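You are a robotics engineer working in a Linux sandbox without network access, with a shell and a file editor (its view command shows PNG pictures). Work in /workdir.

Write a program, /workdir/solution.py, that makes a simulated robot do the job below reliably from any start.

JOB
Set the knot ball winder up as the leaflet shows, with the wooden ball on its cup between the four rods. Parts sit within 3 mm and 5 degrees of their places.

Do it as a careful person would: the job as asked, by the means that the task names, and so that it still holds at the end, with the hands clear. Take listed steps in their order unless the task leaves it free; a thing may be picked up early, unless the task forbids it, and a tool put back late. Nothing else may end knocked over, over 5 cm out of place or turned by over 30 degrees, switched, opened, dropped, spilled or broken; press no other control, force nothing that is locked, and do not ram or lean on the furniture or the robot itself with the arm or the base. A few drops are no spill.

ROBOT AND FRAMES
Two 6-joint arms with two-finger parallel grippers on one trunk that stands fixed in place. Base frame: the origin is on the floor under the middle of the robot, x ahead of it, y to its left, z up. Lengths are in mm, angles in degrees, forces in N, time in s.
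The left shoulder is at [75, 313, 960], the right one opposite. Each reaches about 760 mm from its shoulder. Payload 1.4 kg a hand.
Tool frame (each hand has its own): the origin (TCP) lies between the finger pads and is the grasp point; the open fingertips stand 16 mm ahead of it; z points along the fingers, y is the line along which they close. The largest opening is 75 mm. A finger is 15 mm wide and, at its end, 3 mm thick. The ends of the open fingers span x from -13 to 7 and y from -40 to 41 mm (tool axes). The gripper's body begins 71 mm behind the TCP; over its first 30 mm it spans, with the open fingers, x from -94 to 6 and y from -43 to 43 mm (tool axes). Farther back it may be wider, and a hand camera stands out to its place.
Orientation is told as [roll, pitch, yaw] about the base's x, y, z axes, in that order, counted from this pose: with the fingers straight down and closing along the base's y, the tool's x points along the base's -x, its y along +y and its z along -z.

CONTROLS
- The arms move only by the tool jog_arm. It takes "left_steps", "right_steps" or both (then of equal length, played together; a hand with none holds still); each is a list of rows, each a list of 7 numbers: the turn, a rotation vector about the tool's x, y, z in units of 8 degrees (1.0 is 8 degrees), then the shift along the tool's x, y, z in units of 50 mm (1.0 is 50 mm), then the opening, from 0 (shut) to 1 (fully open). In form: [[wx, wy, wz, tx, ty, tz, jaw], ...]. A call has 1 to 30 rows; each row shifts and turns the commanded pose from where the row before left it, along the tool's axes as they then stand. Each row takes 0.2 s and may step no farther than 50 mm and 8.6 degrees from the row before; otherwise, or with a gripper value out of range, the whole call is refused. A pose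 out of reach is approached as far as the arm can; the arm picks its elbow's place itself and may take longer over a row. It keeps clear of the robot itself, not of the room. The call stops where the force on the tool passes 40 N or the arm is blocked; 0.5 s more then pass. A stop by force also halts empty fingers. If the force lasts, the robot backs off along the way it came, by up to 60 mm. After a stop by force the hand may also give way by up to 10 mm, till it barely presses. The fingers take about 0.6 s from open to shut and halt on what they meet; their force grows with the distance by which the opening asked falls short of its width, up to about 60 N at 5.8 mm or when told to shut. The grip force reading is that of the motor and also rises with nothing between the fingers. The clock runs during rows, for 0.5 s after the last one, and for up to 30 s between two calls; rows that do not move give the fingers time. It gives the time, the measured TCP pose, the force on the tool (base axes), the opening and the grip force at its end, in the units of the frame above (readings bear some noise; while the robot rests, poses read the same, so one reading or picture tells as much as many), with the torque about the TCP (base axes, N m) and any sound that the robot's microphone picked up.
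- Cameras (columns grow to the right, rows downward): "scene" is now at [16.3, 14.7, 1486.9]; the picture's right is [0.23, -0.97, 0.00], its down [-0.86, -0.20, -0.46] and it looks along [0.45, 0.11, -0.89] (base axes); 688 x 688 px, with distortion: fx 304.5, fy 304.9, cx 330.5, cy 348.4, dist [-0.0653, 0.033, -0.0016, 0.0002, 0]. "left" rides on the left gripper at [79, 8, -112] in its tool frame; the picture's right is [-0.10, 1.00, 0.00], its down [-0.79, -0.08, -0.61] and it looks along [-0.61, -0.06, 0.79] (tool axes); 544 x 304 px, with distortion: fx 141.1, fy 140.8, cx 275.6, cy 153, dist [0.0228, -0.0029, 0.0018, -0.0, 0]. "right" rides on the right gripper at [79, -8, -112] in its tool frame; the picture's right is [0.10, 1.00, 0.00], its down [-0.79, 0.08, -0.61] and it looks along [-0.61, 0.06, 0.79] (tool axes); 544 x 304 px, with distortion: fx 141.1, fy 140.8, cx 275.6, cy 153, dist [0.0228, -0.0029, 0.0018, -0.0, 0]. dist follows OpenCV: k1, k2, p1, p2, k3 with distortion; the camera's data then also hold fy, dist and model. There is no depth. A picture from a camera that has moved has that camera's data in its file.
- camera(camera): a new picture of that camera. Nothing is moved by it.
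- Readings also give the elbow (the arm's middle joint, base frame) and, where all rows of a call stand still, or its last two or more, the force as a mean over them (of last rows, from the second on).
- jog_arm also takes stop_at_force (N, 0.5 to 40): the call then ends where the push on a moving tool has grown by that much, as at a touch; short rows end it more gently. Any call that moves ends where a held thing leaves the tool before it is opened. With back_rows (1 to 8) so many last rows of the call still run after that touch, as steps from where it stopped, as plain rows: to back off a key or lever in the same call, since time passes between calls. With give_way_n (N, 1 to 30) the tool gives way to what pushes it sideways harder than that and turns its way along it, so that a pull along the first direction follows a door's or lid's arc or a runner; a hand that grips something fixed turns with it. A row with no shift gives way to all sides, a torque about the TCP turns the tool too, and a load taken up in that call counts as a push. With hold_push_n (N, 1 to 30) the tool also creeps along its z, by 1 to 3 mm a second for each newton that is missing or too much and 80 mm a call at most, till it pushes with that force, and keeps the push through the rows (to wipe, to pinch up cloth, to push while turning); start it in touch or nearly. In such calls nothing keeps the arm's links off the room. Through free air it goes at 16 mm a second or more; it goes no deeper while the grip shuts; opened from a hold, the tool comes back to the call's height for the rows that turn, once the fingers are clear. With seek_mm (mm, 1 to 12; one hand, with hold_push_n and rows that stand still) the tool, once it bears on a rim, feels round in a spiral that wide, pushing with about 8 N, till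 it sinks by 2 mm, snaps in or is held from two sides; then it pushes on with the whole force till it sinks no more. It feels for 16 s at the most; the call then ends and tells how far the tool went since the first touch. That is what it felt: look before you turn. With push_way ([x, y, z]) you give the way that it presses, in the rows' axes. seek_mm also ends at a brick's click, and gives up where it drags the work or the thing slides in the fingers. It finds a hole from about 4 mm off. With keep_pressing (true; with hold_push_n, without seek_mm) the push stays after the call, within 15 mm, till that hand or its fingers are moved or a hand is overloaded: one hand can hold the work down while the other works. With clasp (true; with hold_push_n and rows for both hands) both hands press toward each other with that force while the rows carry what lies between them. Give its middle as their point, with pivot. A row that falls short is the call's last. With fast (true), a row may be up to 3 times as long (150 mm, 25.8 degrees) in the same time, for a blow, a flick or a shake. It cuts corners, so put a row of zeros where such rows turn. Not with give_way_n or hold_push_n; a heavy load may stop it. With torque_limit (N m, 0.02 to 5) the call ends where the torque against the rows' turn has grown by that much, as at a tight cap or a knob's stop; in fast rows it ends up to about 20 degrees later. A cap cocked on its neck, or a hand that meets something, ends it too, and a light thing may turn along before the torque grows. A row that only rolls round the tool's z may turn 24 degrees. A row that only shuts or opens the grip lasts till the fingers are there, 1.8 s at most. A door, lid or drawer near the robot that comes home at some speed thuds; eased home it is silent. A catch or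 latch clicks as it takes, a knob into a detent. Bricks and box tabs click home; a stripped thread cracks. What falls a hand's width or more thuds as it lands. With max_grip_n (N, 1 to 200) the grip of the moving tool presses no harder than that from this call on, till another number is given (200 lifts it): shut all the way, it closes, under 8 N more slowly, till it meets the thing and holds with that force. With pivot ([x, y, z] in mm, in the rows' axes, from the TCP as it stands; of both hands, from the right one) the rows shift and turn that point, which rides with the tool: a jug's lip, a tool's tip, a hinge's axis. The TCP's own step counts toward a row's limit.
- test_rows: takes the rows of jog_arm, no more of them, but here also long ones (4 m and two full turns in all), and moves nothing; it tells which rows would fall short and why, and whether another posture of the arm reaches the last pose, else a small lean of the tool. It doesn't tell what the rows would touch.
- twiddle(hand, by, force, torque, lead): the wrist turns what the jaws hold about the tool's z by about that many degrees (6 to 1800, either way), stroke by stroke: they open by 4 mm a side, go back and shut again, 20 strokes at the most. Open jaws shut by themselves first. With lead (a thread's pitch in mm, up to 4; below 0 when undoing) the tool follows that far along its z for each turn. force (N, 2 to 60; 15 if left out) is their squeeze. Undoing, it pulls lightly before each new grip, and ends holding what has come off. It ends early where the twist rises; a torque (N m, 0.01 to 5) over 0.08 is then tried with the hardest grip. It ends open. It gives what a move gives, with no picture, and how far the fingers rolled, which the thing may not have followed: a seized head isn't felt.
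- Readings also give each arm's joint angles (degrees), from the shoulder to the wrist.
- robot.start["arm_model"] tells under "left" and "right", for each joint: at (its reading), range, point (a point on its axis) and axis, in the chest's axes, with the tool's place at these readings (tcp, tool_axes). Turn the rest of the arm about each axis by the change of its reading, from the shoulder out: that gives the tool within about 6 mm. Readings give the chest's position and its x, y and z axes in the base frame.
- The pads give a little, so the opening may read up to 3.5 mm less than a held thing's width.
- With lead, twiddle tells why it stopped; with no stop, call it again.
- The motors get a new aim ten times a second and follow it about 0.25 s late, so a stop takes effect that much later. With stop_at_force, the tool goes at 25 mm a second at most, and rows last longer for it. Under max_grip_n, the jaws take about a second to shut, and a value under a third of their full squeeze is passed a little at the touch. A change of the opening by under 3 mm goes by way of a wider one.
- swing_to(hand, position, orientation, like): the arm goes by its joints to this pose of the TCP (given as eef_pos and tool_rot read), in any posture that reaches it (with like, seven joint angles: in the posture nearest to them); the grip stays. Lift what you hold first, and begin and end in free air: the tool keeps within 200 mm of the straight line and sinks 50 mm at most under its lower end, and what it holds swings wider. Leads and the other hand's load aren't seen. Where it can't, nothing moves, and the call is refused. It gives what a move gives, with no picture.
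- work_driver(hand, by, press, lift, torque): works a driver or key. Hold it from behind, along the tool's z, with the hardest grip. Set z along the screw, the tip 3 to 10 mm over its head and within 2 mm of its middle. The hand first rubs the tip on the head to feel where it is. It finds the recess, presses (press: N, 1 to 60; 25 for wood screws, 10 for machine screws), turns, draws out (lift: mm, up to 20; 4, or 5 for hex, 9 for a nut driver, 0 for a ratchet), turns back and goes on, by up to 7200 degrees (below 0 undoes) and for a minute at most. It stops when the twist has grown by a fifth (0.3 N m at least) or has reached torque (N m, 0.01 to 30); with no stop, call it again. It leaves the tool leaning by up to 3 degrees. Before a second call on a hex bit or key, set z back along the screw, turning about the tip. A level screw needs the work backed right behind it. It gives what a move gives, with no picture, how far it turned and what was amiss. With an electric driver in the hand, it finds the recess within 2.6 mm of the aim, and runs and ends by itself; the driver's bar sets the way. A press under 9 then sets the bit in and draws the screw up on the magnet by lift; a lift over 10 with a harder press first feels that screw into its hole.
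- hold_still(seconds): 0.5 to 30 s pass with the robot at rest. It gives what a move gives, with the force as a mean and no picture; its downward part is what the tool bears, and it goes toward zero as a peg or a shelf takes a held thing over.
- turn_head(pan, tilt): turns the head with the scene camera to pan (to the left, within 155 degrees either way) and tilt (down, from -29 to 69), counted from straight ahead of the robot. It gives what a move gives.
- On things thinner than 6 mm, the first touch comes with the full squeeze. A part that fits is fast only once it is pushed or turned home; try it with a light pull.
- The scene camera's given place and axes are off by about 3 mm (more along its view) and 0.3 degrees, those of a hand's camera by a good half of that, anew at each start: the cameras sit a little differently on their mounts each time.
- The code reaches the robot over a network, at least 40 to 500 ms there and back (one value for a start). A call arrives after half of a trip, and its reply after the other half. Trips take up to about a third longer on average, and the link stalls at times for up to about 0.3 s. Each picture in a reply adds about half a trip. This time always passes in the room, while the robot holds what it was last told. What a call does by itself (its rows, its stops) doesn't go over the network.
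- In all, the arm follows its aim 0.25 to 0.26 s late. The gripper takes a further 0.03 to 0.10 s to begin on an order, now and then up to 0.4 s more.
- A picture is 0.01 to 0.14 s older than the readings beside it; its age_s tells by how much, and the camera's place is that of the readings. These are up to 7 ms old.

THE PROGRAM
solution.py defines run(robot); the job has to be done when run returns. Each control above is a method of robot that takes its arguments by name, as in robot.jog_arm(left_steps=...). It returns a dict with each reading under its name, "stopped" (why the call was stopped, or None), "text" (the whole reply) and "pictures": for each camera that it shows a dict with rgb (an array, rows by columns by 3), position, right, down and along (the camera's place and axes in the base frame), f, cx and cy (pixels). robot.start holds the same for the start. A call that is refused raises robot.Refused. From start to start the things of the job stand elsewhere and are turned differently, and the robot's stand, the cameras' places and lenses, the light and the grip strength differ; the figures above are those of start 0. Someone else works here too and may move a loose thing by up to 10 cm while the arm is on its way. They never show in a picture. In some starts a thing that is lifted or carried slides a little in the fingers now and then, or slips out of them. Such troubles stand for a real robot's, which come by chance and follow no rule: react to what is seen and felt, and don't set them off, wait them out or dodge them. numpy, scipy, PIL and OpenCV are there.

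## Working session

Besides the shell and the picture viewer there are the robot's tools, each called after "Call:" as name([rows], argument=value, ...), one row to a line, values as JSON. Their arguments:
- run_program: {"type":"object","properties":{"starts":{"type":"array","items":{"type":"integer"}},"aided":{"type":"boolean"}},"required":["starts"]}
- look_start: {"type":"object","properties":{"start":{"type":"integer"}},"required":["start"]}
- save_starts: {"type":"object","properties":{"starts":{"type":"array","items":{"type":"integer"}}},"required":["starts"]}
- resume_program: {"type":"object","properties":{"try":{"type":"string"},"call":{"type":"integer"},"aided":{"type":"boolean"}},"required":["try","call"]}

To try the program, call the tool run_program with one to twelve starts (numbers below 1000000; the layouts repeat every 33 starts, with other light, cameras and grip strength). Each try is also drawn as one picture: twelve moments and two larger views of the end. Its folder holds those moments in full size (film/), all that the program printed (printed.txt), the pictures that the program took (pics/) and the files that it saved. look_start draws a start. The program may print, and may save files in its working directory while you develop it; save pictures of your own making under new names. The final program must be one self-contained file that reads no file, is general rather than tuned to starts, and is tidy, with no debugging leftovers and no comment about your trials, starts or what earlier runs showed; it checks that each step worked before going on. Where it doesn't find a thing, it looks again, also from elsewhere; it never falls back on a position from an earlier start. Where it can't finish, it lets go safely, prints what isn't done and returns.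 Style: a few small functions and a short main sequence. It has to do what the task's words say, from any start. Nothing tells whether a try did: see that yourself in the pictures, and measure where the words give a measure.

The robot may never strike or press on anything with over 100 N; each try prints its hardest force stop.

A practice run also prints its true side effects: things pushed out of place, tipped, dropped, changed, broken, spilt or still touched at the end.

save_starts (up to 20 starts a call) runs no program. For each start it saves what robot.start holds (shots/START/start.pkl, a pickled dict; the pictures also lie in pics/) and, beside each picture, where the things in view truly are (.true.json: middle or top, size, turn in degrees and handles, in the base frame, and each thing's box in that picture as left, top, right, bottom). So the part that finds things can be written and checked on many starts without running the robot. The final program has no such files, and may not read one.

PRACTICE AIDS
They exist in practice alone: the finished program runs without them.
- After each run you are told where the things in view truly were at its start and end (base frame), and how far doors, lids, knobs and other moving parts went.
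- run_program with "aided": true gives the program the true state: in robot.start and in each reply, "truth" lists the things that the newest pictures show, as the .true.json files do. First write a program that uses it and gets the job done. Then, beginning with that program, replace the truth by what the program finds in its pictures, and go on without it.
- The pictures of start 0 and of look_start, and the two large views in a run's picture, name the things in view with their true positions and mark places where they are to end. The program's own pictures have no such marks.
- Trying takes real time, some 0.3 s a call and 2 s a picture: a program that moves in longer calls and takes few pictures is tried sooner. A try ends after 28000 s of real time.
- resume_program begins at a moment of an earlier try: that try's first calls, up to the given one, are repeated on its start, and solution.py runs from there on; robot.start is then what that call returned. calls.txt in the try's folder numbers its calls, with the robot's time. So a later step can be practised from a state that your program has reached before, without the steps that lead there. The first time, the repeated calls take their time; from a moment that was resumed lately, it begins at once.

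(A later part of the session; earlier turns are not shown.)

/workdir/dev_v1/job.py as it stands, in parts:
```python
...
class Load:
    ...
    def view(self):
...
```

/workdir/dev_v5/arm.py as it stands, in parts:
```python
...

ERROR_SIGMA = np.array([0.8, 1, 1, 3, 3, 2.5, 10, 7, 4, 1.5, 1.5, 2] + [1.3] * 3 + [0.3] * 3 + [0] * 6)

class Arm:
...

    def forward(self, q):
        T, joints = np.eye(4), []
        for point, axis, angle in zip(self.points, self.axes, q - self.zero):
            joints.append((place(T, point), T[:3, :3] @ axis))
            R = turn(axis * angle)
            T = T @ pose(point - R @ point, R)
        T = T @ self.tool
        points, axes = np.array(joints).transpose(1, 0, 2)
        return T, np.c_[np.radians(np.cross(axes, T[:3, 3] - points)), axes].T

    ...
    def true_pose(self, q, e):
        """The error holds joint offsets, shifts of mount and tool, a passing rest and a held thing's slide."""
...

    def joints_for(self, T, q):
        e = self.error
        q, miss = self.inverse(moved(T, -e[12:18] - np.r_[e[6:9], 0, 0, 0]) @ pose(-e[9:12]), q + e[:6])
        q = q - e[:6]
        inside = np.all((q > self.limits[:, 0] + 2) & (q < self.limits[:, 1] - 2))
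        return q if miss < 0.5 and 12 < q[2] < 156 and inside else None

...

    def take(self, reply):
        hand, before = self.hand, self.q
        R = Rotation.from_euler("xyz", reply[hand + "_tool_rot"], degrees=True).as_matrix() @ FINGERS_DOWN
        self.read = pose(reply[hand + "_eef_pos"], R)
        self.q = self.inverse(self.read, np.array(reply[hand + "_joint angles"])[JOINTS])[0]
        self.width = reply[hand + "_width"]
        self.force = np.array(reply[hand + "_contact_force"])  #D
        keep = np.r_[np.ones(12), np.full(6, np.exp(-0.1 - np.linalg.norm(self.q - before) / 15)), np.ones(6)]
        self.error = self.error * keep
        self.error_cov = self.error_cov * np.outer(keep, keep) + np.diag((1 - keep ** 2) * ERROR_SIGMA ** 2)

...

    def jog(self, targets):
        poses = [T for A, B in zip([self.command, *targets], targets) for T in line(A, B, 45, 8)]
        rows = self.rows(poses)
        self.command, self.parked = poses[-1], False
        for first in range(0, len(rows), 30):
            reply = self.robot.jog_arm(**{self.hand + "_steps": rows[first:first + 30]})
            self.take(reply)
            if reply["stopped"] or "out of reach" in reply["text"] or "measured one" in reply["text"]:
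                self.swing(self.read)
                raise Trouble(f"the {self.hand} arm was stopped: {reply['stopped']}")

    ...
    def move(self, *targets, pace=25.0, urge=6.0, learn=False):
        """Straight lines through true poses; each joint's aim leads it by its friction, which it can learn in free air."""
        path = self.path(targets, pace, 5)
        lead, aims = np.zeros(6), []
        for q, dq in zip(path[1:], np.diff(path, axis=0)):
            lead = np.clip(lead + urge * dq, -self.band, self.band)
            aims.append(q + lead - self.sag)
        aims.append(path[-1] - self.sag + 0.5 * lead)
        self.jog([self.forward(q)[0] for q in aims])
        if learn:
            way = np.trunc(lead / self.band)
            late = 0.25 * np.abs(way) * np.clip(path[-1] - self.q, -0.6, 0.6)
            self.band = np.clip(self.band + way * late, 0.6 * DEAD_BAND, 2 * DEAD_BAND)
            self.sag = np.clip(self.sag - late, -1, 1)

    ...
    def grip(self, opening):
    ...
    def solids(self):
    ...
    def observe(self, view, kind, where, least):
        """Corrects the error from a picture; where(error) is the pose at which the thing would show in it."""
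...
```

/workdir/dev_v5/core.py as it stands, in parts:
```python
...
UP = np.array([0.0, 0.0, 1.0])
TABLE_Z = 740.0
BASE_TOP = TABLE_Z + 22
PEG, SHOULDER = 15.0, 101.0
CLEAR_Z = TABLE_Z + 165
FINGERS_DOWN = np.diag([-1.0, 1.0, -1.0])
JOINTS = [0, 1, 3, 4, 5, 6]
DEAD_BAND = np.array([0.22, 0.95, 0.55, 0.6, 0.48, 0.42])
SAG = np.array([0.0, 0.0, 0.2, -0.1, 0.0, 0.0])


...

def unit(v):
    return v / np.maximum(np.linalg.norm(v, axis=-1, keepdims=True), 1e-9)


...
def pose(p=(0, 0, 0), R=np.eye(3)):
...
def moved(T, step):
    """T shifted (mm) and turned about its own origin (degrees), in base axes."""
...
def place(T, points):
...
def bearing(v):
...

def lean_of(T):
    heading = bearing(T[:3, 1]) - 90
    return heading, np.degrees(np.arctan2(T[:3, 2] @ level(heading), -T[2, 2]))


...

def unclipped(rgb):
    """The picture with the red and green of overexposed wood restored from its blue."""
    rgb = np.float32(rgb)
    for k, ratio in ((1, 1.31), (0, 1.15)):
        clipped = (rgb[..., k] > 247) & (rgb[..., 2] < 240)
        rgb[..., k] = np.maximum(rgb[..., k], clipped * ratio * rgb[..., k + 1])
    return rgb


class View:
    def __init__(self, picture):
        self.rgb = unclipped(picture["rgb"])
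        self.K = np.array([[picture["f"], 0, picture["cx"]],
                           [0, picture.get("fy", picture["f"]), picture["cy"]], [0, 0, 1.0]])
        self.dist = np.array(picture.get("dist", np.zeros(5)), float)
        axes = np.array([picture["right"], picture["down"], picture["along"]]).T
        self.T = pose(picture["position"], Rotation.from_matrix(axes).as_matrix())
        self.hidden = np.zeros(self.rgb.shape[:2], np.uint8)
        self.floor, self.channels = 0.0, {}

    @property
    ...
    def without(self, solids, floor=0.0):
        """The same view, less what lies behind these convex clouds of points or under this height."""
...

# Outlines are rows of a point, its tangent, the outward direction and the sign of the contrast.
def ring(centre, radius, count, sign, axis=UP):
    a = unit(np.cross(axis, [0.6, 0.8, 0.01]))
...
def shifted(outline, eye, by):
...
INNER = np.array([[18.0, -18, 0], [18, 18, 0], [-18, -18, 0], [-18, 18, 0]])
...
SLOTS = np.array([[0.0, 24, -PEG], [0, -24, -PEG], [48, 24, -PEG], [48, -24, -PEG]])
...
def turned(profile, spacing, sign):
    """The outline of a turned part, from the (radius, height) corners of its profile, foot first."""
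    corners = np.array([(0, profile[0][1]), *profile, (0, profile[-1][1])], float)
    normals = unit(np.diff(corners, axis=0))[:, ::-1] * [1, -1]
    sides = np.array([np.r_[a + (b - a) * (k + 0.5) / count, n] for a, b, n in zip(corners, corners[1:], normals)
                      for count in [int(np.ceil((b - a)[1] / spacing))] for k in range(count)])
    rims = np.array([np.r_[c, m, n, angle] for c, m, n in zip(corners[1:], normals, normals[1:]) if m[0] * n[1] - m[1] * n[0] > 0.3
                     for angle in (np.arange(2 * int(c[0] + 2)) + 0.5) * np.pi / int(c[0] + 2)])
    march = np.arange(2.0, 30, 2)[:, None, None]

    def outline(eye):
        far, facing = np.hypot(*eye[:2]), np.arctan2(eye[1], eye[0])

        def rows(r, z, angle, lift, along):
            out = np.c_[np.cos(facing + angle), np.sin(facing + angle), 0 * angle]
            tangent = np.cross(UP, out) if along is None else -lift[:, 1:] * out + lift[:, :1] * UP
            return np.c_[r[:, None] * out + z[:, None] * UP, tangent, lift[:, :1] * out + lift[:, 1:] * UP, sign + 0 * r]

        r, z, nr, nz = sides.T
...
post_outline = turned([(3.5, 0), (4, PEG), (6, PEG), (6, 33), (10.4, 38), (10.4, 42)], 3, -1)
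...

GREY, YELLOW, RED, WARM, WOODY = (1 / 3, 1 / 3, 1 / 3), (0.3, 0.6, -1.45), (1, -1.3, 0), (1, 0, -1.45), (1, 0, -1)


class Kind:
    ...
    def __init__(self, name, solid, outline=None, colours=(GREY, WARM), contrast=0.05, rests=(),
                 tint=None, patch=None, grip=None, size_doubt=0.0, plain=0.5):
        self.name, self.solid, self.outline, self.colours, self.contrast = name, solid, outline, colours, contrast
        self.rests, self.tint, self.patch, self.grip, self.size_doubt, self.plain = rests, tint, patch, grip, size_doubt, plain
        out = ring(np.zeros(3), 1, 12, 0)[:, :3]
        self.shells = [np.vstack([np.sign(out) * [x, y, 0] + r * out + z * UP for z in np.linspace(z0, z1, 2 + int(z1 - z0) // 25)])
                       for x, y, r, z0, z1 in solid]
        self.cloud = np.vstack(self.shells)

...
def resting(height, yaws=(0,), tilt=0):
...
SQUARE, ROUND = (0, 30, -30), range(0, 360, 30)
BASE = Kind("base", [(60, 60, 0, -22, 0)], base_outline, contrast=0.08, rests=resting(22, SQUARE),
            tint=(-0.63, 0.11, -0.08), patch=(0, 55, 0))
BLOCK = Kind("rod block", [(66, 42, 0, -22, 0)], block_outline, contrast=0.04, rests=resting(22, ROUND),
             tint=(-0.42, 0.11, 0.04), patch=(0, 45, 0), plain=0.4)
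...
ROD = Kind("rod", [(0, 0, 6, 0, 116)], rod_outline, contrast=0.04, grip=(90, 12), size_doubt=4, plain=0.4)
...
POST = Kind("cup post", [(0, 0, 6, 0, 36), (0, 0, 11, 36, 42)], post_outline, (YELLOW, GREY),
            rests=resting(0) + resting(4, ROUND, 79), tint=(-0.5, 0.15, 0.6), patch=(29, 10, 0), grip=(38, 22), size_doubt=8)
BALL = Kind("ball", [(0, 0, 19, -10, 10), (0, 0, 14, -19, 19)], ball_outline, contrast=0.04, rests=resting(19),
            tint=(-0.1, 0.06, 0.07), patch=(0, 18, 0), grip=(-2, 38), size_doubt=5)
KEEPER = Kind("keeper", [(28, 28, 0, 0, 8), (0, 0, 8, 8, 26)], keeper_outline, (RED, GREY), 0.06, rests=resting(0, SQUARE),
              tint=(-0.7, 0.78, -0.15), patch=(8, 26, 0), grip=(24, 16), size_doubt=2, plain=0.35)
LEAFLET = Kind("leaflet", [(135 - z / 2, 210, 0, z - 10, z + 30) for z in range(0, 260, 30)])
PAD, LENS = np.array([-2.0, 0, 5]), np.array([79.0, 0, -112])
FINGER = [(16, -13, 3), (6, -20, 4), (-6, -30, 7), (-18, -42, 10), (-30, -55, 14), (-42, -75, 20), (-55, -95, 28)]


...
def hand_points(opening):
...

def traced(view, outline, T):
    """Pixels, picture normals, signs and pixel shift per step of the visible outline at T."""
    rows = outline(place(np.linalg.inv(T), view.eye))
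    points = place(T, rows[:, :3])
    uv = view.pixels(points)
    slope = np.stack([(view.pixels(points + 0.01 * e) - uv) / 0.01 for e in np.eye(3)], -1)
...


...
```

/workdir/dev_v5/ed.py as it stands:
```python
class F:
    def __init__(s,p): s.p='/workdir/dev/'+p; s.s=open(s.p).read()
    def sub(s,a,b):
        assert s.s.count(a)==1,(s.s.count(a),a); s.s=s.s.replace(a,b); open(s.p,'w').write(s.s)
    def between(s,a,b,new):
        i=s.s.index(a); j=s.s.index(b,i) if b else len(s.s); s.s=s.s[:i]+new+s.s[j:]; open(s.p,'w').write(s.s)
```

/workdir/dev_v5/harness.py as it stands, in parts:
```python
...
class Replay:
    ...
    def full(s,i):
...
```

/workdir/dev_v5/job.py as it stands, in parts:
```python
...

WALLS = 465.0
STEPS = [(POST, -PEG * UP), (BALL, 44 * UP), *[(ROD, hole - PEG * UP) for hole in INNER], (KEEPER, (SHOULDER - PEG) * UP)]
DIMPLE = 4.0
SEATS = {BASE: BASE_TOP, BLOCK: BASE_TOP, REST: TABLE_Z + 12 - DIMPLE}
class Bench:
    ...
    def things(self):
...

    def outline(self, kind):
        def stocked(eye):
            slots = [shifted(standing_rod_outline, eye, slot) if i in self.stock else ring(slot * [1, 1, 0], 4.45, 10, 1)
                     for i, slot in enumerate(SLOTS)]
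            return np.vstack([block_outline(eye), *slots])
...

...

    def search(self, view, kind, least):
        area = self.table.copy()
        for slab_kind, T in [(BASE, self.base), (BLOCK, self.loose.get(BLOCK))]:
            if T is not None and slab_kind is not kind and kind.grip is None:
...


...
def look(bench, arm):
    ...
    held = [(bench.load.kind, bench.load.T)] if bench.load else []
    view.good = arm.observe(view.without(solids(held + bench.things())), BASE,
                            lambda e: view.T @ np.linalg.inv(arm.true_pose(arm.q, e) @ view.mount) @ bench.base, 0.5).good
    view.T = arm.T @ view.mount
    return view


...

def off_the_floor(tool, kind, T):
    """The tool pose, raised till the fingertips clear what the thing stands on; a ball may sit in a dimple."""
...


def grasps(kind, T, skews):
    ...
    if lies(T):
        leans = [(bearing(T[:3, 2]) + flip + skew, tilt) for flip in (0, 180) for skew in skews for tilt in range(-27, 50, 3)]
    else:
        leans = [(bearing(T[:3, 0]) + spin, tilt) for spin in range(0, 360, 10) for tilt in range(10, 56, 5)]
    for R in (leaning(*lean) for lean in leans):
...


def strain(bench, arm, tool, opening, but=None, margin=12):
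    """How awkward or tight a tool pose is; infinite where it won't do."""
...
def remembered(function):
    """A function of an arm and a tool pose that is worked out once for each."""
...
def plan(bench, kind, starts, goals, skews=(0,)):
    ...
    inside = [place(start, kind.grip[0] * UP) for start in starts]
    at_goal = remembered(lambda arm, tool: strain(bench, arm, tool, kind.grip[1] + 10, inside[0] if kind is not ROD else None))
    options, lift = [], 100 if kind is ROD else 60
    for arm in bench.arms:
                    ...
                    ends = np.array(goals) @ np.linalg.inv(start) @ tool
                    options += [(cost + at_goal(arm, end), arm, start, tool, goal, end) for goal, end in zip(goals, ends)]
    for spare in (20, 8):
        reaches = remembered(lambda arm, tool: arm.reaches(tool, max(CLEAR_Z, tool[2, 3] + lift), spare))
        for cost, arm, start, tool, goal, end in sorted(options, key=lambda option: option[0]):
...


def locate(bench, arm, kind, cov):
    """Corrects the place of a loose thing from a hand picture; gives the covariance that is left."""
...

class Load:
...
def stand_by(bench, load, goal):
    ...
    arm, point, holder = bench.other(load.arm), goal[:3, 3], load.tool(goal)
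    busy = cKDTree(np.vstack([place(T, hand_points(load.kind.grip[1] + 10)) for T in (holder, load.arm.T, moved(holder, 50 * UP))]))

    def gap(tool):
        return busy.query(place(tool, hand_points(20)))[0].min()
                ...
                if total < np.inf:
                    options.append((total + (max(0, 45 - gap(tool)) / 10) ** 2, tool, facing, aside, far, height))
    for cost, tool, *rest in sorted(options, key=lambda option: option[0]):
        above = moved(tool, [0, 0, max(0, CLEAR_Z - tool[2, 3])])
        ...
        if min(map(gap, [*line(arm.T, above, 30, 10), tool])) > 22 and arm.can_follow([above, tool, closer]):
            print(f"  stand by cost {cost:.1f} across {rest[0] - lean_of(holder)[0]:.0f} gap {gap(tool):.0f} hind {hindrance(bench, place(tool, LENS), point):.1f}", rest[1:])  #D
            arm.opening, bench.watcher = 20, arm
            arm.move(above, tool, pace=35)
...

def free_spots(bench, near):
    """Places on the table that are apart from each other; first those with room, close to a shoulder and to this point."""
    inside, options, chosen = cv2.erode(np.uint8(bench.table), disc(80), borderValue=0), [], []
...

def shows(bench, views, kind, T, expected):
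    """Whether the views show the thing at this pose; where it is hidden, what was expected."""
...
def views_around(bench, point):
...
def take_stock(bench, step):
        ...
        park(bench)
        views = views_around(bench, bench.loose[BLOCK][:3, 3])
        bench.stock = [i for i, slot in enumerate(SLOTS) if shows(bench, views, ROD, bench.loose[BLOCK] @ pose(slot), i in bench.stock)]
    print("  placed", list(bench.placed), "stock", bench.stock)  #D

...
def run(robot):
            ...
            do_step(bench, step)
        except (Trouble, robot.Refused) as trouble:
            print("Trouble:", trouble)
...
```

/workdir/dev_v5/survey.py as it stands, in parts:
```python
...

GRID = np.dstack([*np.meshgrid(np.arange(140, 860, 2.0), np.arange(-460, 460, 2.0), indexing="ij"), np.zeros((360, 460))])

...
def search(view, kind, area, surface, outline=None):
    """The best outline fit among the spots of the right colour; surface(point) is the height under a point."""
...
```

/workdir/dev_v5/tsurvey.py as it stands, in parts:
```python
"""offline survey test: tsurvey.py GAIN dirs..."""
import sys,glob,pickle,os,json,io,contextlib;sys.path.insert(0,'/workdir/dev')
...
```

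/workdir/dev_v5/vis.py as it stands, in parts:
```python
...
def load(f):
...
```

```bash
cd /workdir/dev && python3 - <<'E'
from ed import F
c=F('core.py')
c.sub('''CLEAR_Z = TABLE_Z + 165
FINGERS_DOWN = np.diag([-1.0, 1.0, -1.0])
JOINTS = [0, 1, 3, 4, 5, 6]
DEAD_BAND = np.array([0.22, 0.95, 0.55, 0.6, 0.48, 0.42])
SAG = np.array([0.0, 0.0, 0.2, -0.1, 0.0, 0.0])
''','''CLEAR_Z = TABLE_Z + 165
FINGERS_DOWN = np.diag([-1.0, 1.0, -1.0])
''')
c.sub('''PEG, SHOULDER = 15.0, 101.0
''','''PEG, SHOULDER = 15.0, 101.0  # from a rod's foot to either end of its thick part
''')
c.sub('''def unit(v):''','''# ---- Poses

def unit(v):''')
c.sub('''def lean_of(T):
''','''def lean_of(T):
    """The heading and tilt of a tool pose."""
''')
c.sub('''def unclipped(rgb):''','''# ---- Pictures

def unclipped(rgb):''')
c.sub('''class View:
''','''class View:
    """A picture, its camera, and the parts of it that are hidden."""

''')
c.sub('''# Outlines are rows of a point, its tangent, the outward direction and the sign of the contrast.
def ring''','''# ---- Outlines: rows of a point, its tangent, the outward direction and the sign of the contrast

def ring''')
c.sub('''    rims = np.array([np.r_[c, m, n, angle] for c, m, n in zip(corners[1:], normals, normals[1:]) if m[0] * n[1] - m[1] * n[0] > 0.3
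''','''    rims = np.array([np.r_[c, m, n, angle] for c, m, n in zip(corners[1:], normals, normals[1:])
                     if m[0] * n[1] - m[1] * n[0] > 0.3
''')
c.sub('''            return np.c_[r[:, None] * out + z[:, None] * UP, tangent, lift[:, :1] * out + lift[:, 1:] * UP, sign + 0 * r]
''','''            normal = lift[:, :1] * out + lift[:, 1:] * UP
            return np.c_[r[:, None] * out + z[:, None] * UP, tangent, normal, np.full(len(r), sign)]
''')
c.sub('''        self.name, self.solid, self.outline, self.colours, self.contrast = name, solid, outline, colours, contrast
        self.rests, self.tint, self.patch, self.grip, self.size_doubt, self.plain = rests, tint, patch, grip, size_doubt, plain
''','''        self.name, self.solid, self.rests, self.grip = name, solid, rests, grip
        self.outline, self.colours, self.contrast = outline, colours, contrast
        self.tint, self.patch, self.size_doubt, self.plain = tint, patch, size_doubt, plain
''')
c.sub('''        self.shells = [np.vstack([np.sign(out) * [x, y, 0] + r * out + z * UP for z in np.linspace(z0, z1, 2 + int(z1 - z0) // 25)])
''','''        self.shells = [np.vstack([np.sign(out) * [x, y, 0] + r * out + z * UP
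                                  for z in np.linspace(z0, z1, 2 + int(z1 - z0) // 25)])
''')
c.sub('''GREY, YELLOW, RED, WARM, WOODY = (1 / 3, 1 / 3, 1 / 3), (0.3, 0.6, -1.45), (1, -1.3, 0), (1, 0, -1.45), (1, 0, -1)
''','''# ---- The things and the hand

GREY, YELLOW, RED, WARM, WOODY = (1 / 3, 1 / 3, 1 / 3), (0.3, 0.6, -1.45), (1, -1.3, 0), (1, 0, -1.45), (1, 0, -1)
''')
c.sub('''            rests=resting(0) + resting(4, ROUND, 79), tint=(-0.5, 0.15, 0.6), patch=(29, 10, 0), grip=(38, 22), size_doubt=8)''',
'''            rests=resting(0) + resting(4, ROUND, 79), tint=(-0.5, 0.15, 0.6), patch=(29, 10, 0), grip=(38, 22),
            size_doubt=8)''')
c.sub('''keeper_outline, (RED, GREY), 0.06, rests=resting(0, SQUARE),
              tint=''','''keeper_outline, (RED, GREY), 0.06,
              rests=resting(0, SQUARE), tint=''')
c.sub('''PAD, LENS = np.array([-2.0, 0, 5]), np.array([79.0, 0, -112])
FINGER = [(16, -13, 3), (6, -20, 4), (-6, -30, 7), (-18, -42, 10), (-30, -55, 14), (-42, -75, 20), (-55, -95, 28)]
''','''
# In tool axes: the middle of the pads, the camera, and a finger's sections as (z, far x, thickness).
PAD, LENS = np.array([-2.0, 0, 5]), np.array([79.0, 0, -112])
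FINGER = [(16, -13, 3), (6, -20, 4), (-6, -30, 7), (-18, -42, 10), (-30, -55, 14), (-42, -75, 20), (-55, -95, 28)]
''')
c.sub('''def traced(view''','''# ---- Fitting an outline to a picture

def traced(view''')

s=F('survey.py')
s.sub('''GRID = np.dstack([*np.meshgrid(np.arange(140, 860, 2.0), np.arange(-460, 460, 2.0), indexing="ij"), np.zeros((360, 460))])''',
'''# ---- Finding things by colour, on a map of the table with 2 mm cells

GRID = np.dstack(np.meshgrid(np.arange(140, 860, 2.0), np.arange(-460, 460, 2.0), [0.0], indexing="ij"))''')

a=F('arm.py')
a.sub('''ERROR_SIGMA = np.array(''','''# ---- The arms

JOINTS = [0, 1, 3, 4, 5, 6]
DEAD_BAND = np.array([0.22, 0.95, 0.55, 0.6, 0.48, 0.42])  # how far friction leaves each joint behind its aim
SAG = np.array([0.0, 0.0, 0.2, -0.1, 0.0, 0.0])
ERROR_SIGMA = np.array(''')
a.sub('''"""Straight lines through true poses; each joint's aim leads it by its friction, which it can learn in free air."""''',
'''"""Straight lines through true poses; each joint's aim leads it by its friction, learnt in free air."""''')
a.sub('''    def forward(self, q):
''','''    def forward(self, q):
        """The pose that is read at these joint angles, and how it moves with each."""
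''')
a.sub('''    def joints_for(self, T, q):
''','''    def joints_for(self, T, q):
        """The joint readings near q for this true pose; None where it is out of reach."""
''')
a.sub('''    def take(self, reply):
''','''    def take(self, reply):
        """Takes in new readings; the passing part of the error fades as the arm moves."""
''')
a.sub('''    def jog(self, targets):
''','''    def jog(self, targets):
        """Commands these poses; after a stop the command is set anew to where the arm stands."""
''')

j=F('job.py')
j.sub('''WALLS = 465.0
STEPS = [(POST, -PEG * UP), (BALL, 44 * UP), *[(ROD, hole - PEG * UP) for hole in INNER], (KEEPER, (SHOULDER - PEG) * UP)]
''','''# ---- What is on the table

# The leaflet's order, and each part's place as counted from the middle of the base's top.
STEPS = [(POST, -PEG * UP), (BALL, 44 * UP), *[(ROD, hole - PEG * UP) for hole in INNER],
         (KEEPER, (SHOULDER - PEG) * UP)]
WALLS = 465.0
''')
j.sub('''            slots = [shifted(standing_rod_outline, eye, slot) if i in self.stock else ring(slot * [1, 1, 0], 4.45, 10, 1)
                     for i, slot in enumerate(SLOTS)]''','''            slots = [shifted(standing_rod_outline, eye, slot) if i in self.stock
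                     else ring(slot * [1, 1, 0], 4.45, 10, 1) for i, slot in enumerate(SLOTS)]''')
j.sub('''    def outline(self, kind):
''','''    def outline(self, kind):
        """The block's outline has the rods in it that it still holds."""
''')
j.sub('''    def search(self, view, kind, least):
''','''    def search(self, view, kind, least):
        """The pose of a thing of this kind in the view, if at least this share of its outline shows."""
''')
j.sub('''    view.good = arm.observe(view.without(solids(held + bench.things())), BASE,
                            lambda e: view.T @ np.linalg.inv(arm.true_pose(arm.q, e) @ view.mount) @ bench.base, 0.5).good
''','''
    def base(error):
        return view.T @ np.linalg.inv(arm.true_pose(arm.q, error) @ view.mount) @ bench.base

    view.good = arm.observe(view.without(solids(held + bench.things())), BASE, base, 0.5).good
''')
j.sub('''def off_the_floor(''','''# ---- Choosing a grasp

def off_the_floor(''')
j.sub('''        leans = [(bearing(T[:3, 2]) + flip + skew, tilt) for flip in (0, 180) for skew in skews for tilt in range(-27, 50, 3)]
''','''        leans = [(bearing(T[:3, 2]) + flip + skew, tilt)
                 for flip in (0, 180) for skew in skews for tilt in range(-27, 50, 3)]
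''')
j.sub('''    at_goal = remembered(lambda arm, tool: strain(bench, arm, tool, kind.grip[1] + 10, inside[0] if kind is not ROD else None))
''','''    taken = None if kind is ROD else inside[0]
    at_goal = remembered(lambda arm, tool: strain(bench, arm, tool, kind.grip[1] + 10, taken))
''')
j.sub('''                    options += [(cost + at_goal(arm, end), arm, start, tool, goal, end) for goal, end in zip(goals, ends)]
''','''                    options += [(cost + at_goal(arm, end), arm, start, tool, goal, end)
                                for goal, end in zip(goals, ends)]
''')
j.sub('''def locate(bench''','''# ---- Picking up, carrying and fitting in

def locate(bench''')
j.sub('''    busy = cKDTree(np.vstack([place(T, hand_points(load.kind.grip[1] + 10)) for T in (holder, load.arm.T, moved(holder, 50 * UP))]))
''','''    busy = cKDTree(np.vstack([place(T, hand_points(load.kind.grip[1] + 10))
                              for T in (holder, load.arm.T, moved(holder, 50 * UP))]))
''')
j.sub("options.append((total + (max(0, 45 - gap(tool)) / 10) ** 2, tool, facing, aside, far, height))","options.append((total + (max(0, 45 - gap(tool)) / 10) ** 2, tool))")
j.sub("for cost, tool, *rest in sorted","for _, tool in sorted")
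j.between('            print(f"  stand by cost','            arm.opening, bench.watcher','            print(f"  stand by cost {_:.1f} gap {gap(tool):.0f}")  #D\n')
j.sub('''def free_spots(bench, near):
    """Places on the table that are apart from each other; first those with room, close to a shoulder and to this point."""''',
'''def free_spots(bench, near):
    """Places on the table, apart from each other; first those with room, close to a shoulder and to this point."""''')
j.sub('''def shows(bench''','''# ---- Checking, and the job

def shows(bench''')
j.sub('''        views = views_around(bench, bench.loose[BLOCK][:3, 3])
        bench.stock = [i for i, slot in enumerate(SLOTS) if shows(bench, views, ROD, bench.loose[BLOCK] @ pose(slot), i in bench.stock)]
''','''        block = bench.loose[BLOCK]
        views = views_around(bench, block[:3, 3])
        bench.stock = [i for i in range(4) if shows(bench, views, ROD, block @ pose(SLOTS[i]), i in bench.stock)]
''')
j.sub("except (Trouble, robot.Refused) as trouble:","except (Trouble, robot.Refused, np.linalg.LinAlgError) as trouble:")
E
python3 build.py; cd ..; awk 'length>120{print NR": "$0}' solution.py; python3 - <<'E'
import importlib.util,numpy as np
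def L(p):
    s=importlib.util.spec_from_file_location('m',p);m=importlib.util.module_from_spec(s);s.loader.exec_module(m);return m
a,b=L('/workdir/solution.py'),L('/workdir/fallback_036.py')
print(a.GRID.shape,np.array_equal(a.GRID,b.GRID),a.GRID.flags['C_CONTIGUOUS'],np.array_equal(a.post_outline(np.array([100.,20,90])),b.post_outline(np.array([100.,20,90]))))
E
sed -n 1,60p solution.py
```

```text
356:               rests=resting(0, SQUARE), tint=(-0.7, 0.78, -0.15), patch=(8, 26, 0), grip=(24, 16), size_doubt=2, plain=0.35)
(360, 460, 3) True True True
"""Sets up the knot ball winder: cup post, ball, the two far rods, the two near rods, keeper.

Things are found by colour and by fitting their outlines to the pictures. Each arm learns the error of its readings
from pictures of the base; while one hand places a part, the other hand's camera watches it from the side.
"""
import contextlib
import copy
import functools
import heapq

import cv2
import numpy as np
from scipy.ndimage import gaussian_filter1d
from scipy.spatial import cKDTree
from scipy.spatial.transform import Rotation

UP = np.array([0.0, 0.0, 1.0])
TABLE_Z = 740.0
BASE_TOP = TABLE_Z + 22
PEG, SHOULDER = 15.0, 101.0  # from a rod's foot to either end of its thick part
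CLEAR_Z = TABLE_Z + 165
FINGERS_DOWN = np.diag([-1.0, 1.0, -1.0])


class Trouble(Exception):
    """A step could not be done."""


# ---- Poses

def unit(v):
    return v / np.maximum(np.linalg.norm(v, axis=-1, keepdims=True), 1e-9)


def turn(degrees):
    return cv2.Rodrigues(np.radians(np.asarray(degrees, float)))[0]


def turn_of(R):
    return Rotation.from_matrix(R).as_rotvec(degrees=True)


def pose(p=(0, 0, 0), R=np.eye(3)):
    T = np.eye(4)
    T[:3, :3], T[:3, 3] = R, p
    return T


def moved(T, step):
    """T shifted (mm) and turned about its own origin (degrees), in base axes."""
    step = np.r_[step, 0, 0, 0]
    return pose(T[:3, 3] + step[:3], turn(step[3:6]) @ T[:3, :3])


def step_to(A, B):
    return np.r_[B[:3, 3] - A[:3, 3], turn_of(B[:3, :3] @ A[:3, :3].T)]


def line(A, B, pace, degrees):
    """Evenly spaced poses after A up to B."""
```

```bash
cd /workdir/dev && python3 - <<'E'
from ed import F
F('core.py').sub('''              rests=resting(0, SQUARE), tint=(-0.7, 0.78, -0.15), patch=(8, 26, 0), grip=(24, 16), size_doubt=2, plain=0.35)''',
'''              rests=resting(0, SQUARE), tint=(-0.7, 0.78, -0.15), patch=(8, 26, 0), grip=(24, 16), size_doubt=2,
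              plain=0.35)''')
E
python3 build.py; cd ..; awk 'length>120' solution.py | wc -l; grep -n "open(\|pickle\|truth\|dbg\|import" solution.py; V=1 python3 dev/tjob.py 0 1; md5sum solution.py; cp solution.py fallback_037.py
```

```text
0
6:import contextlib
7:import copy
8:import functools
9:import heapq
11:import cv2
12:import numpy as np
13:from scipy.ndimage import gaussian_filter1d
14:from scipy.spatial import cKDTree
15:from scipy.spatial.transform import Rotation
0 ok [] kee r7:-28/25>7/25 base [395.  20.] lock[352. 186.] rest[ 443. -133.] eper[ 427. -273.] post[529.  98.] ball[564.  20.] 23s
Counter({'ok': 1})
facbbc7c7348c6521a9a6758a8282a22  solution.py
```

Call:
run_program(starts=[5014,5015,5016,5017,5018,5019,5020,5021,5022,5023,5024,5025])

```text
start 5014: the program ran to its end; ended at 433 s after 352 calls; force stops 0; side effects: none; picture: runs/037_start5014/film.png
truly, at the start (base frame, mm): winding rod middle [487.0, 182.0, 805.0], turned -88.0 degrees; winding rod middle [489.0, 134.0, 805.0], turned -88.0 degrees; winding rod middle [439.0, 180.0, 805.0], turned -88.0 degrees; winding rod middle [441.0, 132.0, 805.0], turned -88.0 degrees; cup post middle [451.0, 294.0, 761.0], turned 25.0 degrees; wooden ball middle [503.0, -39.0, 759.0], turned -90.0 degrees; keeper plate middle [461.0, -264.0, 753.0], turned -7.0 degrees; ball rest middle [455.0, -135.0, 746.0], turned -90.0 degrees; rod block middle [440.0, 156.0, 751.0], turned -88.0 degrees; leaflet middle [677.0, -84.0, 873.0], turned -76.0 degrees
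truly, at the end (base frame, mm): winding rod middle [377.0, 33.0, 805.0], turned -110.0 degrees; winding rod middle [377.0, -3.0, 805.0], turned -80.0 degrees; winding rod middle [413.0, -3.0, 805.0], turned -111.0 degrees; winding rod middle [413.0, 33.0, 805.0], turned -121.0 degrees; cup post middle [395.0, 15.0, 768.0], turned -15.0 degrees; wooden ball middle [395.0, 15.0, 806.0], turned -80.0 degrees; keeper plate middle [395.0, 15.0, 861.0], turned 0.0 degrees; rod block middle [439.0, 155.0, 751.0], turned -88.0 degrees; ball rest middle [455.0, -135.0, 746.0], turned -90.0 degrees
The winder is set up.

start 5015: the program ran to its end; ended at 493 s after 375 calls; force stops 0; side effects: none; picture: runs/037_start5015/film.png
truly, at the start (base frame, mm): winding rod middle [600.0, 155.0, 805.0], turned -101.0 degrees; winding rod middle [591.0, 108.0, 805.0], turned -101.0 degrees; winding rod middle [553.0, 164.0, 805.0], turned -101.0 degrees; winding rod middle [544.0, 117.0, 805.0], turned -101.0 degrees; cup post middle [462.0, 38.0, 761.0], turned -145.0 degrees; wooden ball middle [595.0, -83.0, 759.0], turned 39.0 degrees; keeper plate middle [404.0, -254.0, 753.0], turned 58.0 degrees; ball rest middle [505.0, -185.0, 746.0], turned -90.0 degrees; rod block middle [548.0, 140.0, 751.0], turned -101.0 degrees
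truly, at the end (base frame, mm): winding rod middle [427.0, -53.0, 805.0], turned 170.0 degrees; winding rod middle [427.0, -17.0, 805.0], turned -120.0 degrees; winding rod middle [463.0, -53.0, 805.0], turned -130.0 degrees; winding rod middle [463.0, -17.0, 805.0], turned -71.0 degrees; cup post middle [445.0, -35.0, 768.0], turned 164.0 degrees; wooden ball middle [445.0, -35.0, 806.0], turned 59.0 degrees; keeper plate middle [445.0, -35.0, 861.0], turned 90.0 degrees; ball rest middle [505.0, -185.0, 746.0], turned -90.0 degrees; rod block middle [548.0, 139.0, 751.0], turned -101.0 degrees
The winder is set up.

start 5016: the program ran to its end; ended at 493 s after 371 calls; force stops 0; side effects: none; picture: runs/037_start5016/film.png
truly, at the start (base frame, mm): winding rod middle [568.0, 234.0, 805.0], turned -89.0 degrees; winding rod middle [568.0, 186.0, 805.0], turned -89.0 degrees; winding rod middle [520.0, 234.0, 805.0], turned -89.0 degrees; winding rod middle [520.0, 186.0, 805.0], turned -89.0 degrees; cup post middle [455.0, 87.0, 761.0], turned 54.0 degrees; wooden ball middle [549.0, -89.0, 759.0], turned 157.0 degrees; keeper plate middle [460.0, -156.0, 753.0], turned 124.0 degrees; cord end fuser cord middle [429.0, 691.0, 760.0]; fuser plunger middle [280.0, 850.0, 886.0], slid to -0.0 (shut 0.0, open 22.0); cord end fuser middle [350.0, 850.0, 813.0], turned -180.0 degrees; ball rest middle [555.0, -135.0, 746.0], turned -90.0 degrees
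truly, at the end (base frame, mm): winding rod middle [477.0, -3.0, 805.0], turned -62.0 degrees; winding rod middle [477.0, 33.0, 805.0], turned -107.0 degrees; winding rod middle [513.0, -3.0, 805.0], turned -101.0 degrees; winding rod middle [513.0, 33.0, 805.0], turned -89.0 degrees; cup post middle [495.0, 15.0, 768.0], turned 4.0 degrees; wooden ball middle [495.0, 15.0, 806.0], turned 117.0 degrees; keeper plate middle [495.0, 15.0, 861.0], turned 179.0 degrees; rod block middle [519.0, 210.0, 751.0], turned -89.0 degrees
truly, parts that move: fuser plunger slides from 0 (shut) to 22 (open) mm: -0 at the start, -0 to -0 on the way, -0 at the end
The winder is set up.

start 5017: the program ran to its end; ended at 462 s after 468 calls; force stops 0; side effects: none; picture: runs/037_start5017/film.png
truly, at the start (base frame, mm): winding rod middle [534.0, 80.0, 805.0], turned -76.0 degrees; winding rod middle [546.0, 33.0, 805.0], turned -76.0 degrees; winding rod middle [488.0, 68.0, 805.0], turned -76.0 degrees; winding rod middle [499.0, 22.0, 805.0], turned -76.0 degrees; cup post middle [546.0, 150.0, 761.0], turned 44.0 degrees; wooden ball middle [423.0, -296.0, 759.0], turned -137.0 degrees; keeper plate middle [412.0, -197.0, 753.0], turned -21.0 degrees; rod block middle [493.0, 45.0, 751.0], turned -76.0 degrees; ball rest middle [555.0, -235.0, 746.0], turned -90.0 degrees
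truly, at the end (base frame, mm): winding rod middle [477.0, -67.0, 805.0], turned -91.0 degrees; winding rod middle [477.0, -103.0, 805.0], turned -80.0 degrees; winding rod middle [513.0, -103.0, 805.0], turned -91.0 degrees; winding rod middle [513.0, -67.0, 805.0], turned -90.0 degrees; cup post middle [495.0, -85.0, 768.0], turned 24.0 degrees; wooden ball middle [495.0, -85.0, 806.0], turned -107.0 degrees; keeper plate middle [495.0, -85.0, 861.0], turned 0.0 degrees; ball rest middle [555.0, -235.0, 746.0], turned -90.0 degrees; rod block middle [492.0, 45.0, 751.0], turned -77.0 degrees
The winder is set up.

start 5018: the program ran to its end; ended at 649 s after 452 calls; force stops 0; side effects: none; picture: runs/037_start5018/film.png
truly, at the start (base frame, mm): winding rod middle [568.0, 153.0, 805.0], turned -84.0 degrees; winding rod middle [572.0, 106.0, 805.0], turned -84.0 degrees; winding rod middle [520.0, 149.0, 805.0], turned -84.0 degrees; winding rod middle [524.0, 101.0, 805.0], turned -84.0 degrees; cup post middle [357.0, 102.0, 761.0], turned -169.0 degrees; wooden ball middle [498.0, -138.0, 759.0], turned -114.0 degrees; keeper plate middle [366.0, -178.0, 753.0], turned 63.0 degrees; rod block middle [522.0, 125.0, 751.0], turned -84.0 degrees; ball rest middle [505.0, -185.0, 746.0], turned -90.0 degrees; leaflet middle [732.0, 71.0, 873.0], turned -89.0 degrees
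truly, at the end (base frame, mm): winding rod middle [427.0, -53.0, 805.0], turned -170.0 degrees; winding rod middle [427.0, -17.0, 805.0], turned -100.0 degrees; winding rod middle [463.0, -53.0, 805.0], turned -111.0 degrees; winding rod middle [463.0, -17.0, 805.0], turned -50.0 degrees; cup post middle [445.0, -35.0, 768.0], turned 179.0 degrees; wooden ball middle [445.0, -35.0, 806.0], turned -168.0 degrees; keeper plate middle [445.0, -35.0, 861.0], turned 89.0 degrees; ball rest middle [505.0, -185.0, 746.0], turned -90.0 degrees; rod block middle [521.0, 125.0, 751.0], turned -85.0 degrees
The winder is set up.

start 5019: the program ran to its end; ended at 420 s after 352 calls; force stops 0; side effects: none; picture: runs/037_start5019/film.png
truly, at the start (base frame, mm): winding rod middle [514.0, 194.0, 805.0], turned -118.0 degrees; winding rod middle [491.0, 152.0, 805.0], turned -118.0 degrees; winding rod middle [471.0, 217.0, 805.0], turned -118.0 degrees; winding rod middle [449.0, 174.0, 805.0], turned -118.0 degrees; cup post middle [337.0, 136.0, 761.0], turned -14.0 degrees; wooden ball middle [518.0, -61.0, 759.0], turned 146.0 degrees; keeper plate middle [526.0, 68.0, 753.0], turned -171.0 degrees; ball rest middle [455.0, -135.0, 746.0], turned -90.0 degrees; rod block middle [460.0, 196.0, 751.0], turned -118.0 degrees; leaflet middle [682.0, -87.0, 873.0], turned -88.0 degrees
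truly, at the end (base frame, mm): winding rod middle [377.0, 33.0, 805.0], turned -148.0 degrees; winding rod middle [377.0, -3.0, 805.0], turned -120.0 degrees; winding rod middle [413.0, 33.0, 805.0], turned -100.0 degrees; winding rod middle [413.0, -3.0, 805.0], turned -140.0 degrees; wooden ball middle [395.0, 15.0, 806.0], turned 156.0 degrees; keeper plate middle [395.0, 14.0, 861.0], turned 180.0 degrees; rod block middle [459.0, 194.0, 751.0], turned -119.0 degrees; ball rest middle [455.0, -135.0, 746.0], turned -90.0 degrees
The winder is set up.

start 5020: the program ran to its end; ended at 437 s after 351 calls; force stops 0; side effects: none; picture: runs/037_start5020/film.png
truly, at the start (base frame, mm): winding rod middle [394.0, 310.0, 805.0], turned -70.0 degrees; winding rod middle [411.0, 265.0, 805.0], turned -70.0 degrees; winding rod middle [349.0, 293.0, 805.0], turned -70.0 degrees; winding rod middle [366.0, 248.0, 805.0], turned -70.0 degrees; cup post middle [294.0, 175.0, 761.0], turned -75.0 degrees; wooden ball middle [469.0, -24.0, 759.0], turned 156.0 degrees; keeper plate middle [380.0, -196.0, 753.0], turned -176.0 degrees; cord end fuser plug middle [330.0, 653.0, 830.0], turned 180.0 degrees; ball rest middle [455.0, -85.0, 746.0], turned -90.0 degrees; cord end fuser cord middle [329.0, 741.0, 760.0]; rod block middle [358.0, 270.0, 751.0], turned -70.0 degrees; cord end fuser middle [250.0, 900.0, 813.0], turned -180.0 degrees
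truly, at the end (base frame, mm): winding rod middle [377.0, 47.0, 805.0], turned -60.0 degrees; winding rod middle [377.0, 83.0, 805.0], turned -90.0 degrees; winding rod middle [413.0, 47.0, 805.0], turned -111.0 degrees; winding rod middle [413.0, 83.0, 805.0], turned -50.0 degrees; cup post middle [395.0, 65.0, 768.0], turned -74.0 degrees; wooden ball middle [395.0, 65.0, 806.0], turned -164.0 degrees; keeper plate middle [395.0, 65.0, 861.0], turned 180.0 degrees; rod block middle [357.0, 270.0, 751.0], turned -70.0 degrees; ball rest middle [455.0, -85.0, 746.0], turned -90.0 degrees
The winder is set up.

start 5021: the program ran to its end; ended at 589 s after 373 calls; force stops 0; side effects: none; picture: runs/037_start5021/film.png
truly, at the start (base frame, mm): winding rod middle [407.0, 181.0, 805.0], turned -59.0 degrees; winding rod middle [431.0, 140.0, 805.0], turned -59.0 degrees; winding rod middle [365.0, 157.0, 805.0], turned -59.0 degrees; winding rod middle [390.0, 115.0, 805.0], turned -59.0 degrees; cup post middle [503.0, 31.0, 761.0], turned 99.0 degrees; wooden ball middle [332.0, -237.0, 759.0], turned -127.0 degrees; keeper plate middle [547.0, -94.0, 753.0], turned 87.0 degrees; cord end fuser plug middle [330.0, 553.0, 830.0], turned 180.0 degrees; ball rest middle [455.0, -185.0, 746.0], turned -90.0 degrees; cord end fuser cord middle [329.0, 641.0, 760.0]; fuser plunger middle [180.0, 800.0, 886.0], slid to -0.0 (shut 0.0, open 22.0); rod block middle [378.0, 136.0, 751.0], turned -59.0 degrees; cord end fuser middle [250.0, 800.0, 813.0], turned 180.0 degrees; fuser power key middle [325.0, 830.0, 792.0], slid to -0.0 (shut 0.0, open 2.0); leaflet middle [703.0, -55.0, 873.0], turned -93.0 degrees
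truly, at the end (base frame, mm): winding rod middle [377.0, -17.0, 805.0], turned -79.0 degrees; winding rod middle [377.0, -53.0, 805.0], turned -74.0 degrees; winding rod middle [413.0, -53.0, 805.0], turned -57.0 degrees; winding rod middle [413.0, -17.0, 805.0], turned -87.0 degrees; cup post middle [395.0, -35.0, 768.0], turned 81.0 degrees; wooden ball middle [395.0, -35.0, 806.0], turned -95.0 degrees; keeper plate middle [395.0, -35.0, 861.0], turned 91.0 degrees; rod block middle [377.0, 135.0, 751.0], turned -60.0 degrees; ball rest middle [455.0, -185.0, 746.0], turned -90.0 degrees
truly, parts that move: fuser plunger slides from 0 (shut) to 22 (open) mm: -0 at the start, -0 to -0 on the way, -0 at the end; fuser power key slides from 0 (shut) to 2 (open) mm: -0 at the start, -0 to -0 on the way, -0 at the end
The winder is set up.

start 5022: the program ran to its end; ended at 550 s after 456 calls; force stops 0; side effects: none; picture: runs/037_start5022/film.png
truly, at the start (base frame, mm): winding rod middle [518.0, 134.0, 805.0], turned -91.0 degrees; winding rod middle [517.0, 86.0, 805.0], turned -91.0 degrees; winding rod middle [470.0, 134.0, 805.0], turned -91.0 degrees; winding rod middle [469.0, 86.0, 805.0], turned -91.0 degrees; cup post middle [649.0, 163.0, 761.0], turned -20.0 degrees; wooden ball middle [427.0, -206.0, 767.0], turned -71.0 degrees; keeper plate middle [481.0, -364.0, 753.0], turned -103.0 degrees; cord end fuser plug middle [430.0, 503.0, 830.0], turned 180.0 degrees; ball rest middle [427.0, -206.0, 746.0], turned -71.0 degrees; cord end fuser cord middle [429.0, 591.0, 760.0]; fuser plunger middle [280.0, 750.0, 886.0], slid to -0.0 (shut 0.0, open 22.0); rod block middle [469.0, 110.0, 751.0], turned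 -91.0 degrees; cord end fuser middle [350.0, 750.0, 813.0], turned 180.0 degrees; fuser power key middle [425.0, 780.0, 792.0], slid to -0.0 (shut 0.0, open 2.0)
truly, at the end (base frame, mm): winding rod middle [477.0, -67.0, 805.0], turned -110.0 degrees; winding rod middle [477.0, -103.0, 805.0], turned -90.0 degrees; winding rod middle [513.0, -67.0, 805.0], turned -131.0 degrees; winding rod middle [513.0, -103.0, 805.0], turned -140.0 degrees; cup post middle [495.0, -85.0, 768.0], turned -51.0 degrees; wooden ball middle [495.0, -85.0, 806.0], turned -49.0 degrees; keeper plate middle [495.0, -85.0, 861.0], turned 0.0 degrees; ball rest middle [428.0, -205.0, 746.0], turned -70.0 degrees; rod block middle [469.0, 109.0, 751.0], turned -91.0 degrees
truly, parts that move: fuser plunger slides from 0 (shut) to 22 (open) mm: -0 at the start, -0 to -0 on the way, -0 at the end; fuser power key slides from 0 (shut) to 2 (open) mm: -0 at the start, -0 to -0 on the way, -0 at the end
Trouble: the keeper isn't where it was
The winder is set up.

start 5023: the program ran to its end; ended at 640 s after 411 calls; force stops 0; side effects: none; picture: runs/037_start5023/film.png
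truly, at the start (base frame, mm): winding rod middle [528.0, 186.0, 805.0], turned -105.0 degrees; winding rod middle [516.0, 140.0, 805.0], turned -105.0 degrees; winding rod middle [482.0, 199.0, 805.0], turned -105.0 degrees; winding rod middle [470.0, 152.0, 805.0], turned -105.0 degrees; cup post middle [353.0, 224.0, 761.0], turned 121.0 degrees; wooden ball middle [499.0, -82.0, 759.0], turned 52.0 degrees; keeper plate middle [408.0, -258.0, 753.0], turned 62.0 degrees; rod block middle [476.0, 175.0, 751.0], turned -105.0 degrees; ball rest middle [455.0, -135.0, 746.0], turned -90.0 degrees
truly, at the end (base frame, mm): winding rod middle [377.0, -3.0, 805.0], turned -170.0 degrees; winding rod middle [377.0, 33.0, 805.0], turned -102.0 degrees; winding rod middle [413.0, 33.0, 805.0], turned -84.0 degrees; winding rod middle [413.0, -3.0, 805.0], turned -119.0 degrees; cup post middle [395.0, 15.0, 768.0], turned 98.0 degrees; wooden ball middle [395.0, 15.0, 806.0], turned 74.0 degrees; keeper plate middle [395.0, 15.0, 861.0], turned 91.0 degrees; rod block middle [475.0, 175.0, 751.0], turned -105.0 degrees; ball rest middle [455.0, -135.0, 746.0], turned -90.0 degrees
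Trouble: the cup post isn't where it was
The winder is set up.

start 5024: the program ran to its end; ended at 453 s after 399 calls; force stops 0; side effects: none; picture: runs/037_start5024/film.png
truly, at the start (base frame, mm): winding rod middle [487.0, 194.0, 805.0], turned -85.0 degrees; winding rod middle [491.0, 146.0, 805.0], turned -85.0 degrees; winding rod middle [439.0, 190.0, 805.0], turned -85.0 degrees; winding rod middle [443.0, 142.0, 805.0], turned -85.0 degrees; cup post middle [589.0, -17.0, 761.0], turned -180.0 degrees; wooden ball middle [423.0, -180.0, 759.0], turned 103.0 degrees; keeper plate middle [405.0, -279.0, 753.0], turned -161.0 degrees; rod block middle [441.0, 166.0, 751.0], turned -85.0 degrees; ball rest middle [505.0, -185.0, 746.0], turned -90.0 degrees
truly, at the end (base frame, mm): winding rod middle [427.0, -17.0, 805.0], turned -110.0 degrees; winding rod middle [427.0, -53.0, 805.0], turned -89.0 degrees; winding rod middle [463.0, -53.0, 805.0], turned -111.0 degrees; winding rod middle [463.0, -17.0, 805.0], turned -50.0 degrees; cup post middle [445.0, -35.0, 768.0], turned -179.0 degrees; wooden ball middle [445.0, -35.0, 806.0], turned 114.0 degrees; keeper plate middle [445.0, -35.0, 861.0], turned -90.0 degrees; rod block middle [440.0, 165.0, 751.0], turned -86.0 degrees; ball rest middle [505.0, -185.0, 746.0], turned -90.0 degrees
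The winder is set up.

start 5025: the program ran to its end; ended at 502 s after 420 calls; force stops 0; side effects: none; picture: runs/037_start5025/film.png
truly, at the start (base frame, mm): winding rod middle [540.0, 236.0, 805.0], turned -85.0 degrees; winding rod middle [544.0, 188.0, 805.0], turned -85.0 degrees; winding rod middle [492.0, 231.0, 805.0], turned -85.0 degrees; winding rod middle [496.0, 184.0, 805.0], turned -85.0 degrees; cup post middle [593.0, 121.0, 761.0], turned 58.0 degrees; wooden ball middle [541.0, -67.0, 759.0], turned 82.0 degrees; keeper plate middle [536.0, -232.0, 753.0], turned 161.0 degrees; cord end fuser cord middle [429.0, 691.0, 760.0]; fuser plunger middle [280.0, 850.0, 886.0], slid to -0.0 (shut 0.0, open 22.0); ball rest middle [555.0, -135.0, 746.0], turned -90.0 degrees; cord end fuser middle [350.0, 850.0, 813.0], turned -180.0 degrees; rod block middle [494.0, 207.0, 751.0], turned -85.0 degrees
truly, at the end (base frame, mm): winding rod middle [477.0, -3.0, 805.0], turned -75.0 degrees; winding rod middle [477.0, 33.0, 805.0], turned -100.0 degrees; winding rod middle [513.0, -3.0, 805.0], turned -106.0 degrees; winding rod middle [513.0, 33.0, 805.0], turned -60.0 degrees; cup post middle [495.0, 15.0, 768.0], turned 28.0 degrees; wooden ball middle [495.0, 15.0, 806.0], turned 104.0 degrees; keeper plate middle [495.0, 15.0, 861.0], turned 179.0 degrees; rod block middle [494.0, 209.0, 751.0], turned -85.0 degrees
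truly, parts that move: fuser plunger slides from 0 (shut) to 22 (open) mm: -0 at the start, -0 to -0 on the way, -0 at the end
The winder is set up.
```

```bash
cd /workdir; md5sum solution.py fallback_037.py; ls runs/037_start5019 runs/037_start5019/film; ls runs/037_start5019/pics | tail -6; head -5 runs/037_start5019/calls.txt | cut -c1-200; grep -il "thud\|left the tool\|leaves the tool\|stopped" runs/037_*/calls.txt runs/037_*/printed.txt; for d in runs/037_*; do echo "$d: $(tr '\n' '|' < $d/printed.txt)"; done
```

```text
facbbc7c7348c6521a9a6758a8282a22  solution.py
facbbc7c7348c6521a9a6758a8282a22  fallback_037.py
runs/037_start5019:
calls.txt
film
film.png
pics
printed.txt
solution.py

runs/037_start5019/film:
00_0s.png
01_27s.png
02_50s.png
03_73s.png
04_98s.png
05_122s.png
06_155s.png
07_194s.png
08_241s.png
09_297s.png
10_358s.png
11_420s.png
378_right.json
378_right.png
382_left.json
382_left.png
383_right.json
383_right.png
1 1.2 s turn_head
2 2.4 s swing_to
3 3.9 s swing_to
4 3.9 s camera
5 15.2 s jog_arm
runs/037_start5014: The winder is set up.|
runs/037_start5015: The winder is set up.|
runs/037_start5016: The winder is set up.|
runs/037_start5017: The winder is set up.|
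runs/037_start5018: The winder is set up.|
runs/037_start5019: The winder is set up.|
runs/037_start5020: The winder is set up.|
runs/037_start5021: The winder is set up.|
runs/037_start5022: Trouble: the keeper isn't where it was|The winder is set up.|
runs/037_start5023: Trouble: the cup post isn't where it was|The winder is set up.|
runs/037_start5024: The winder is set up.|
runs/037_start5025: The winder is set up.|
```

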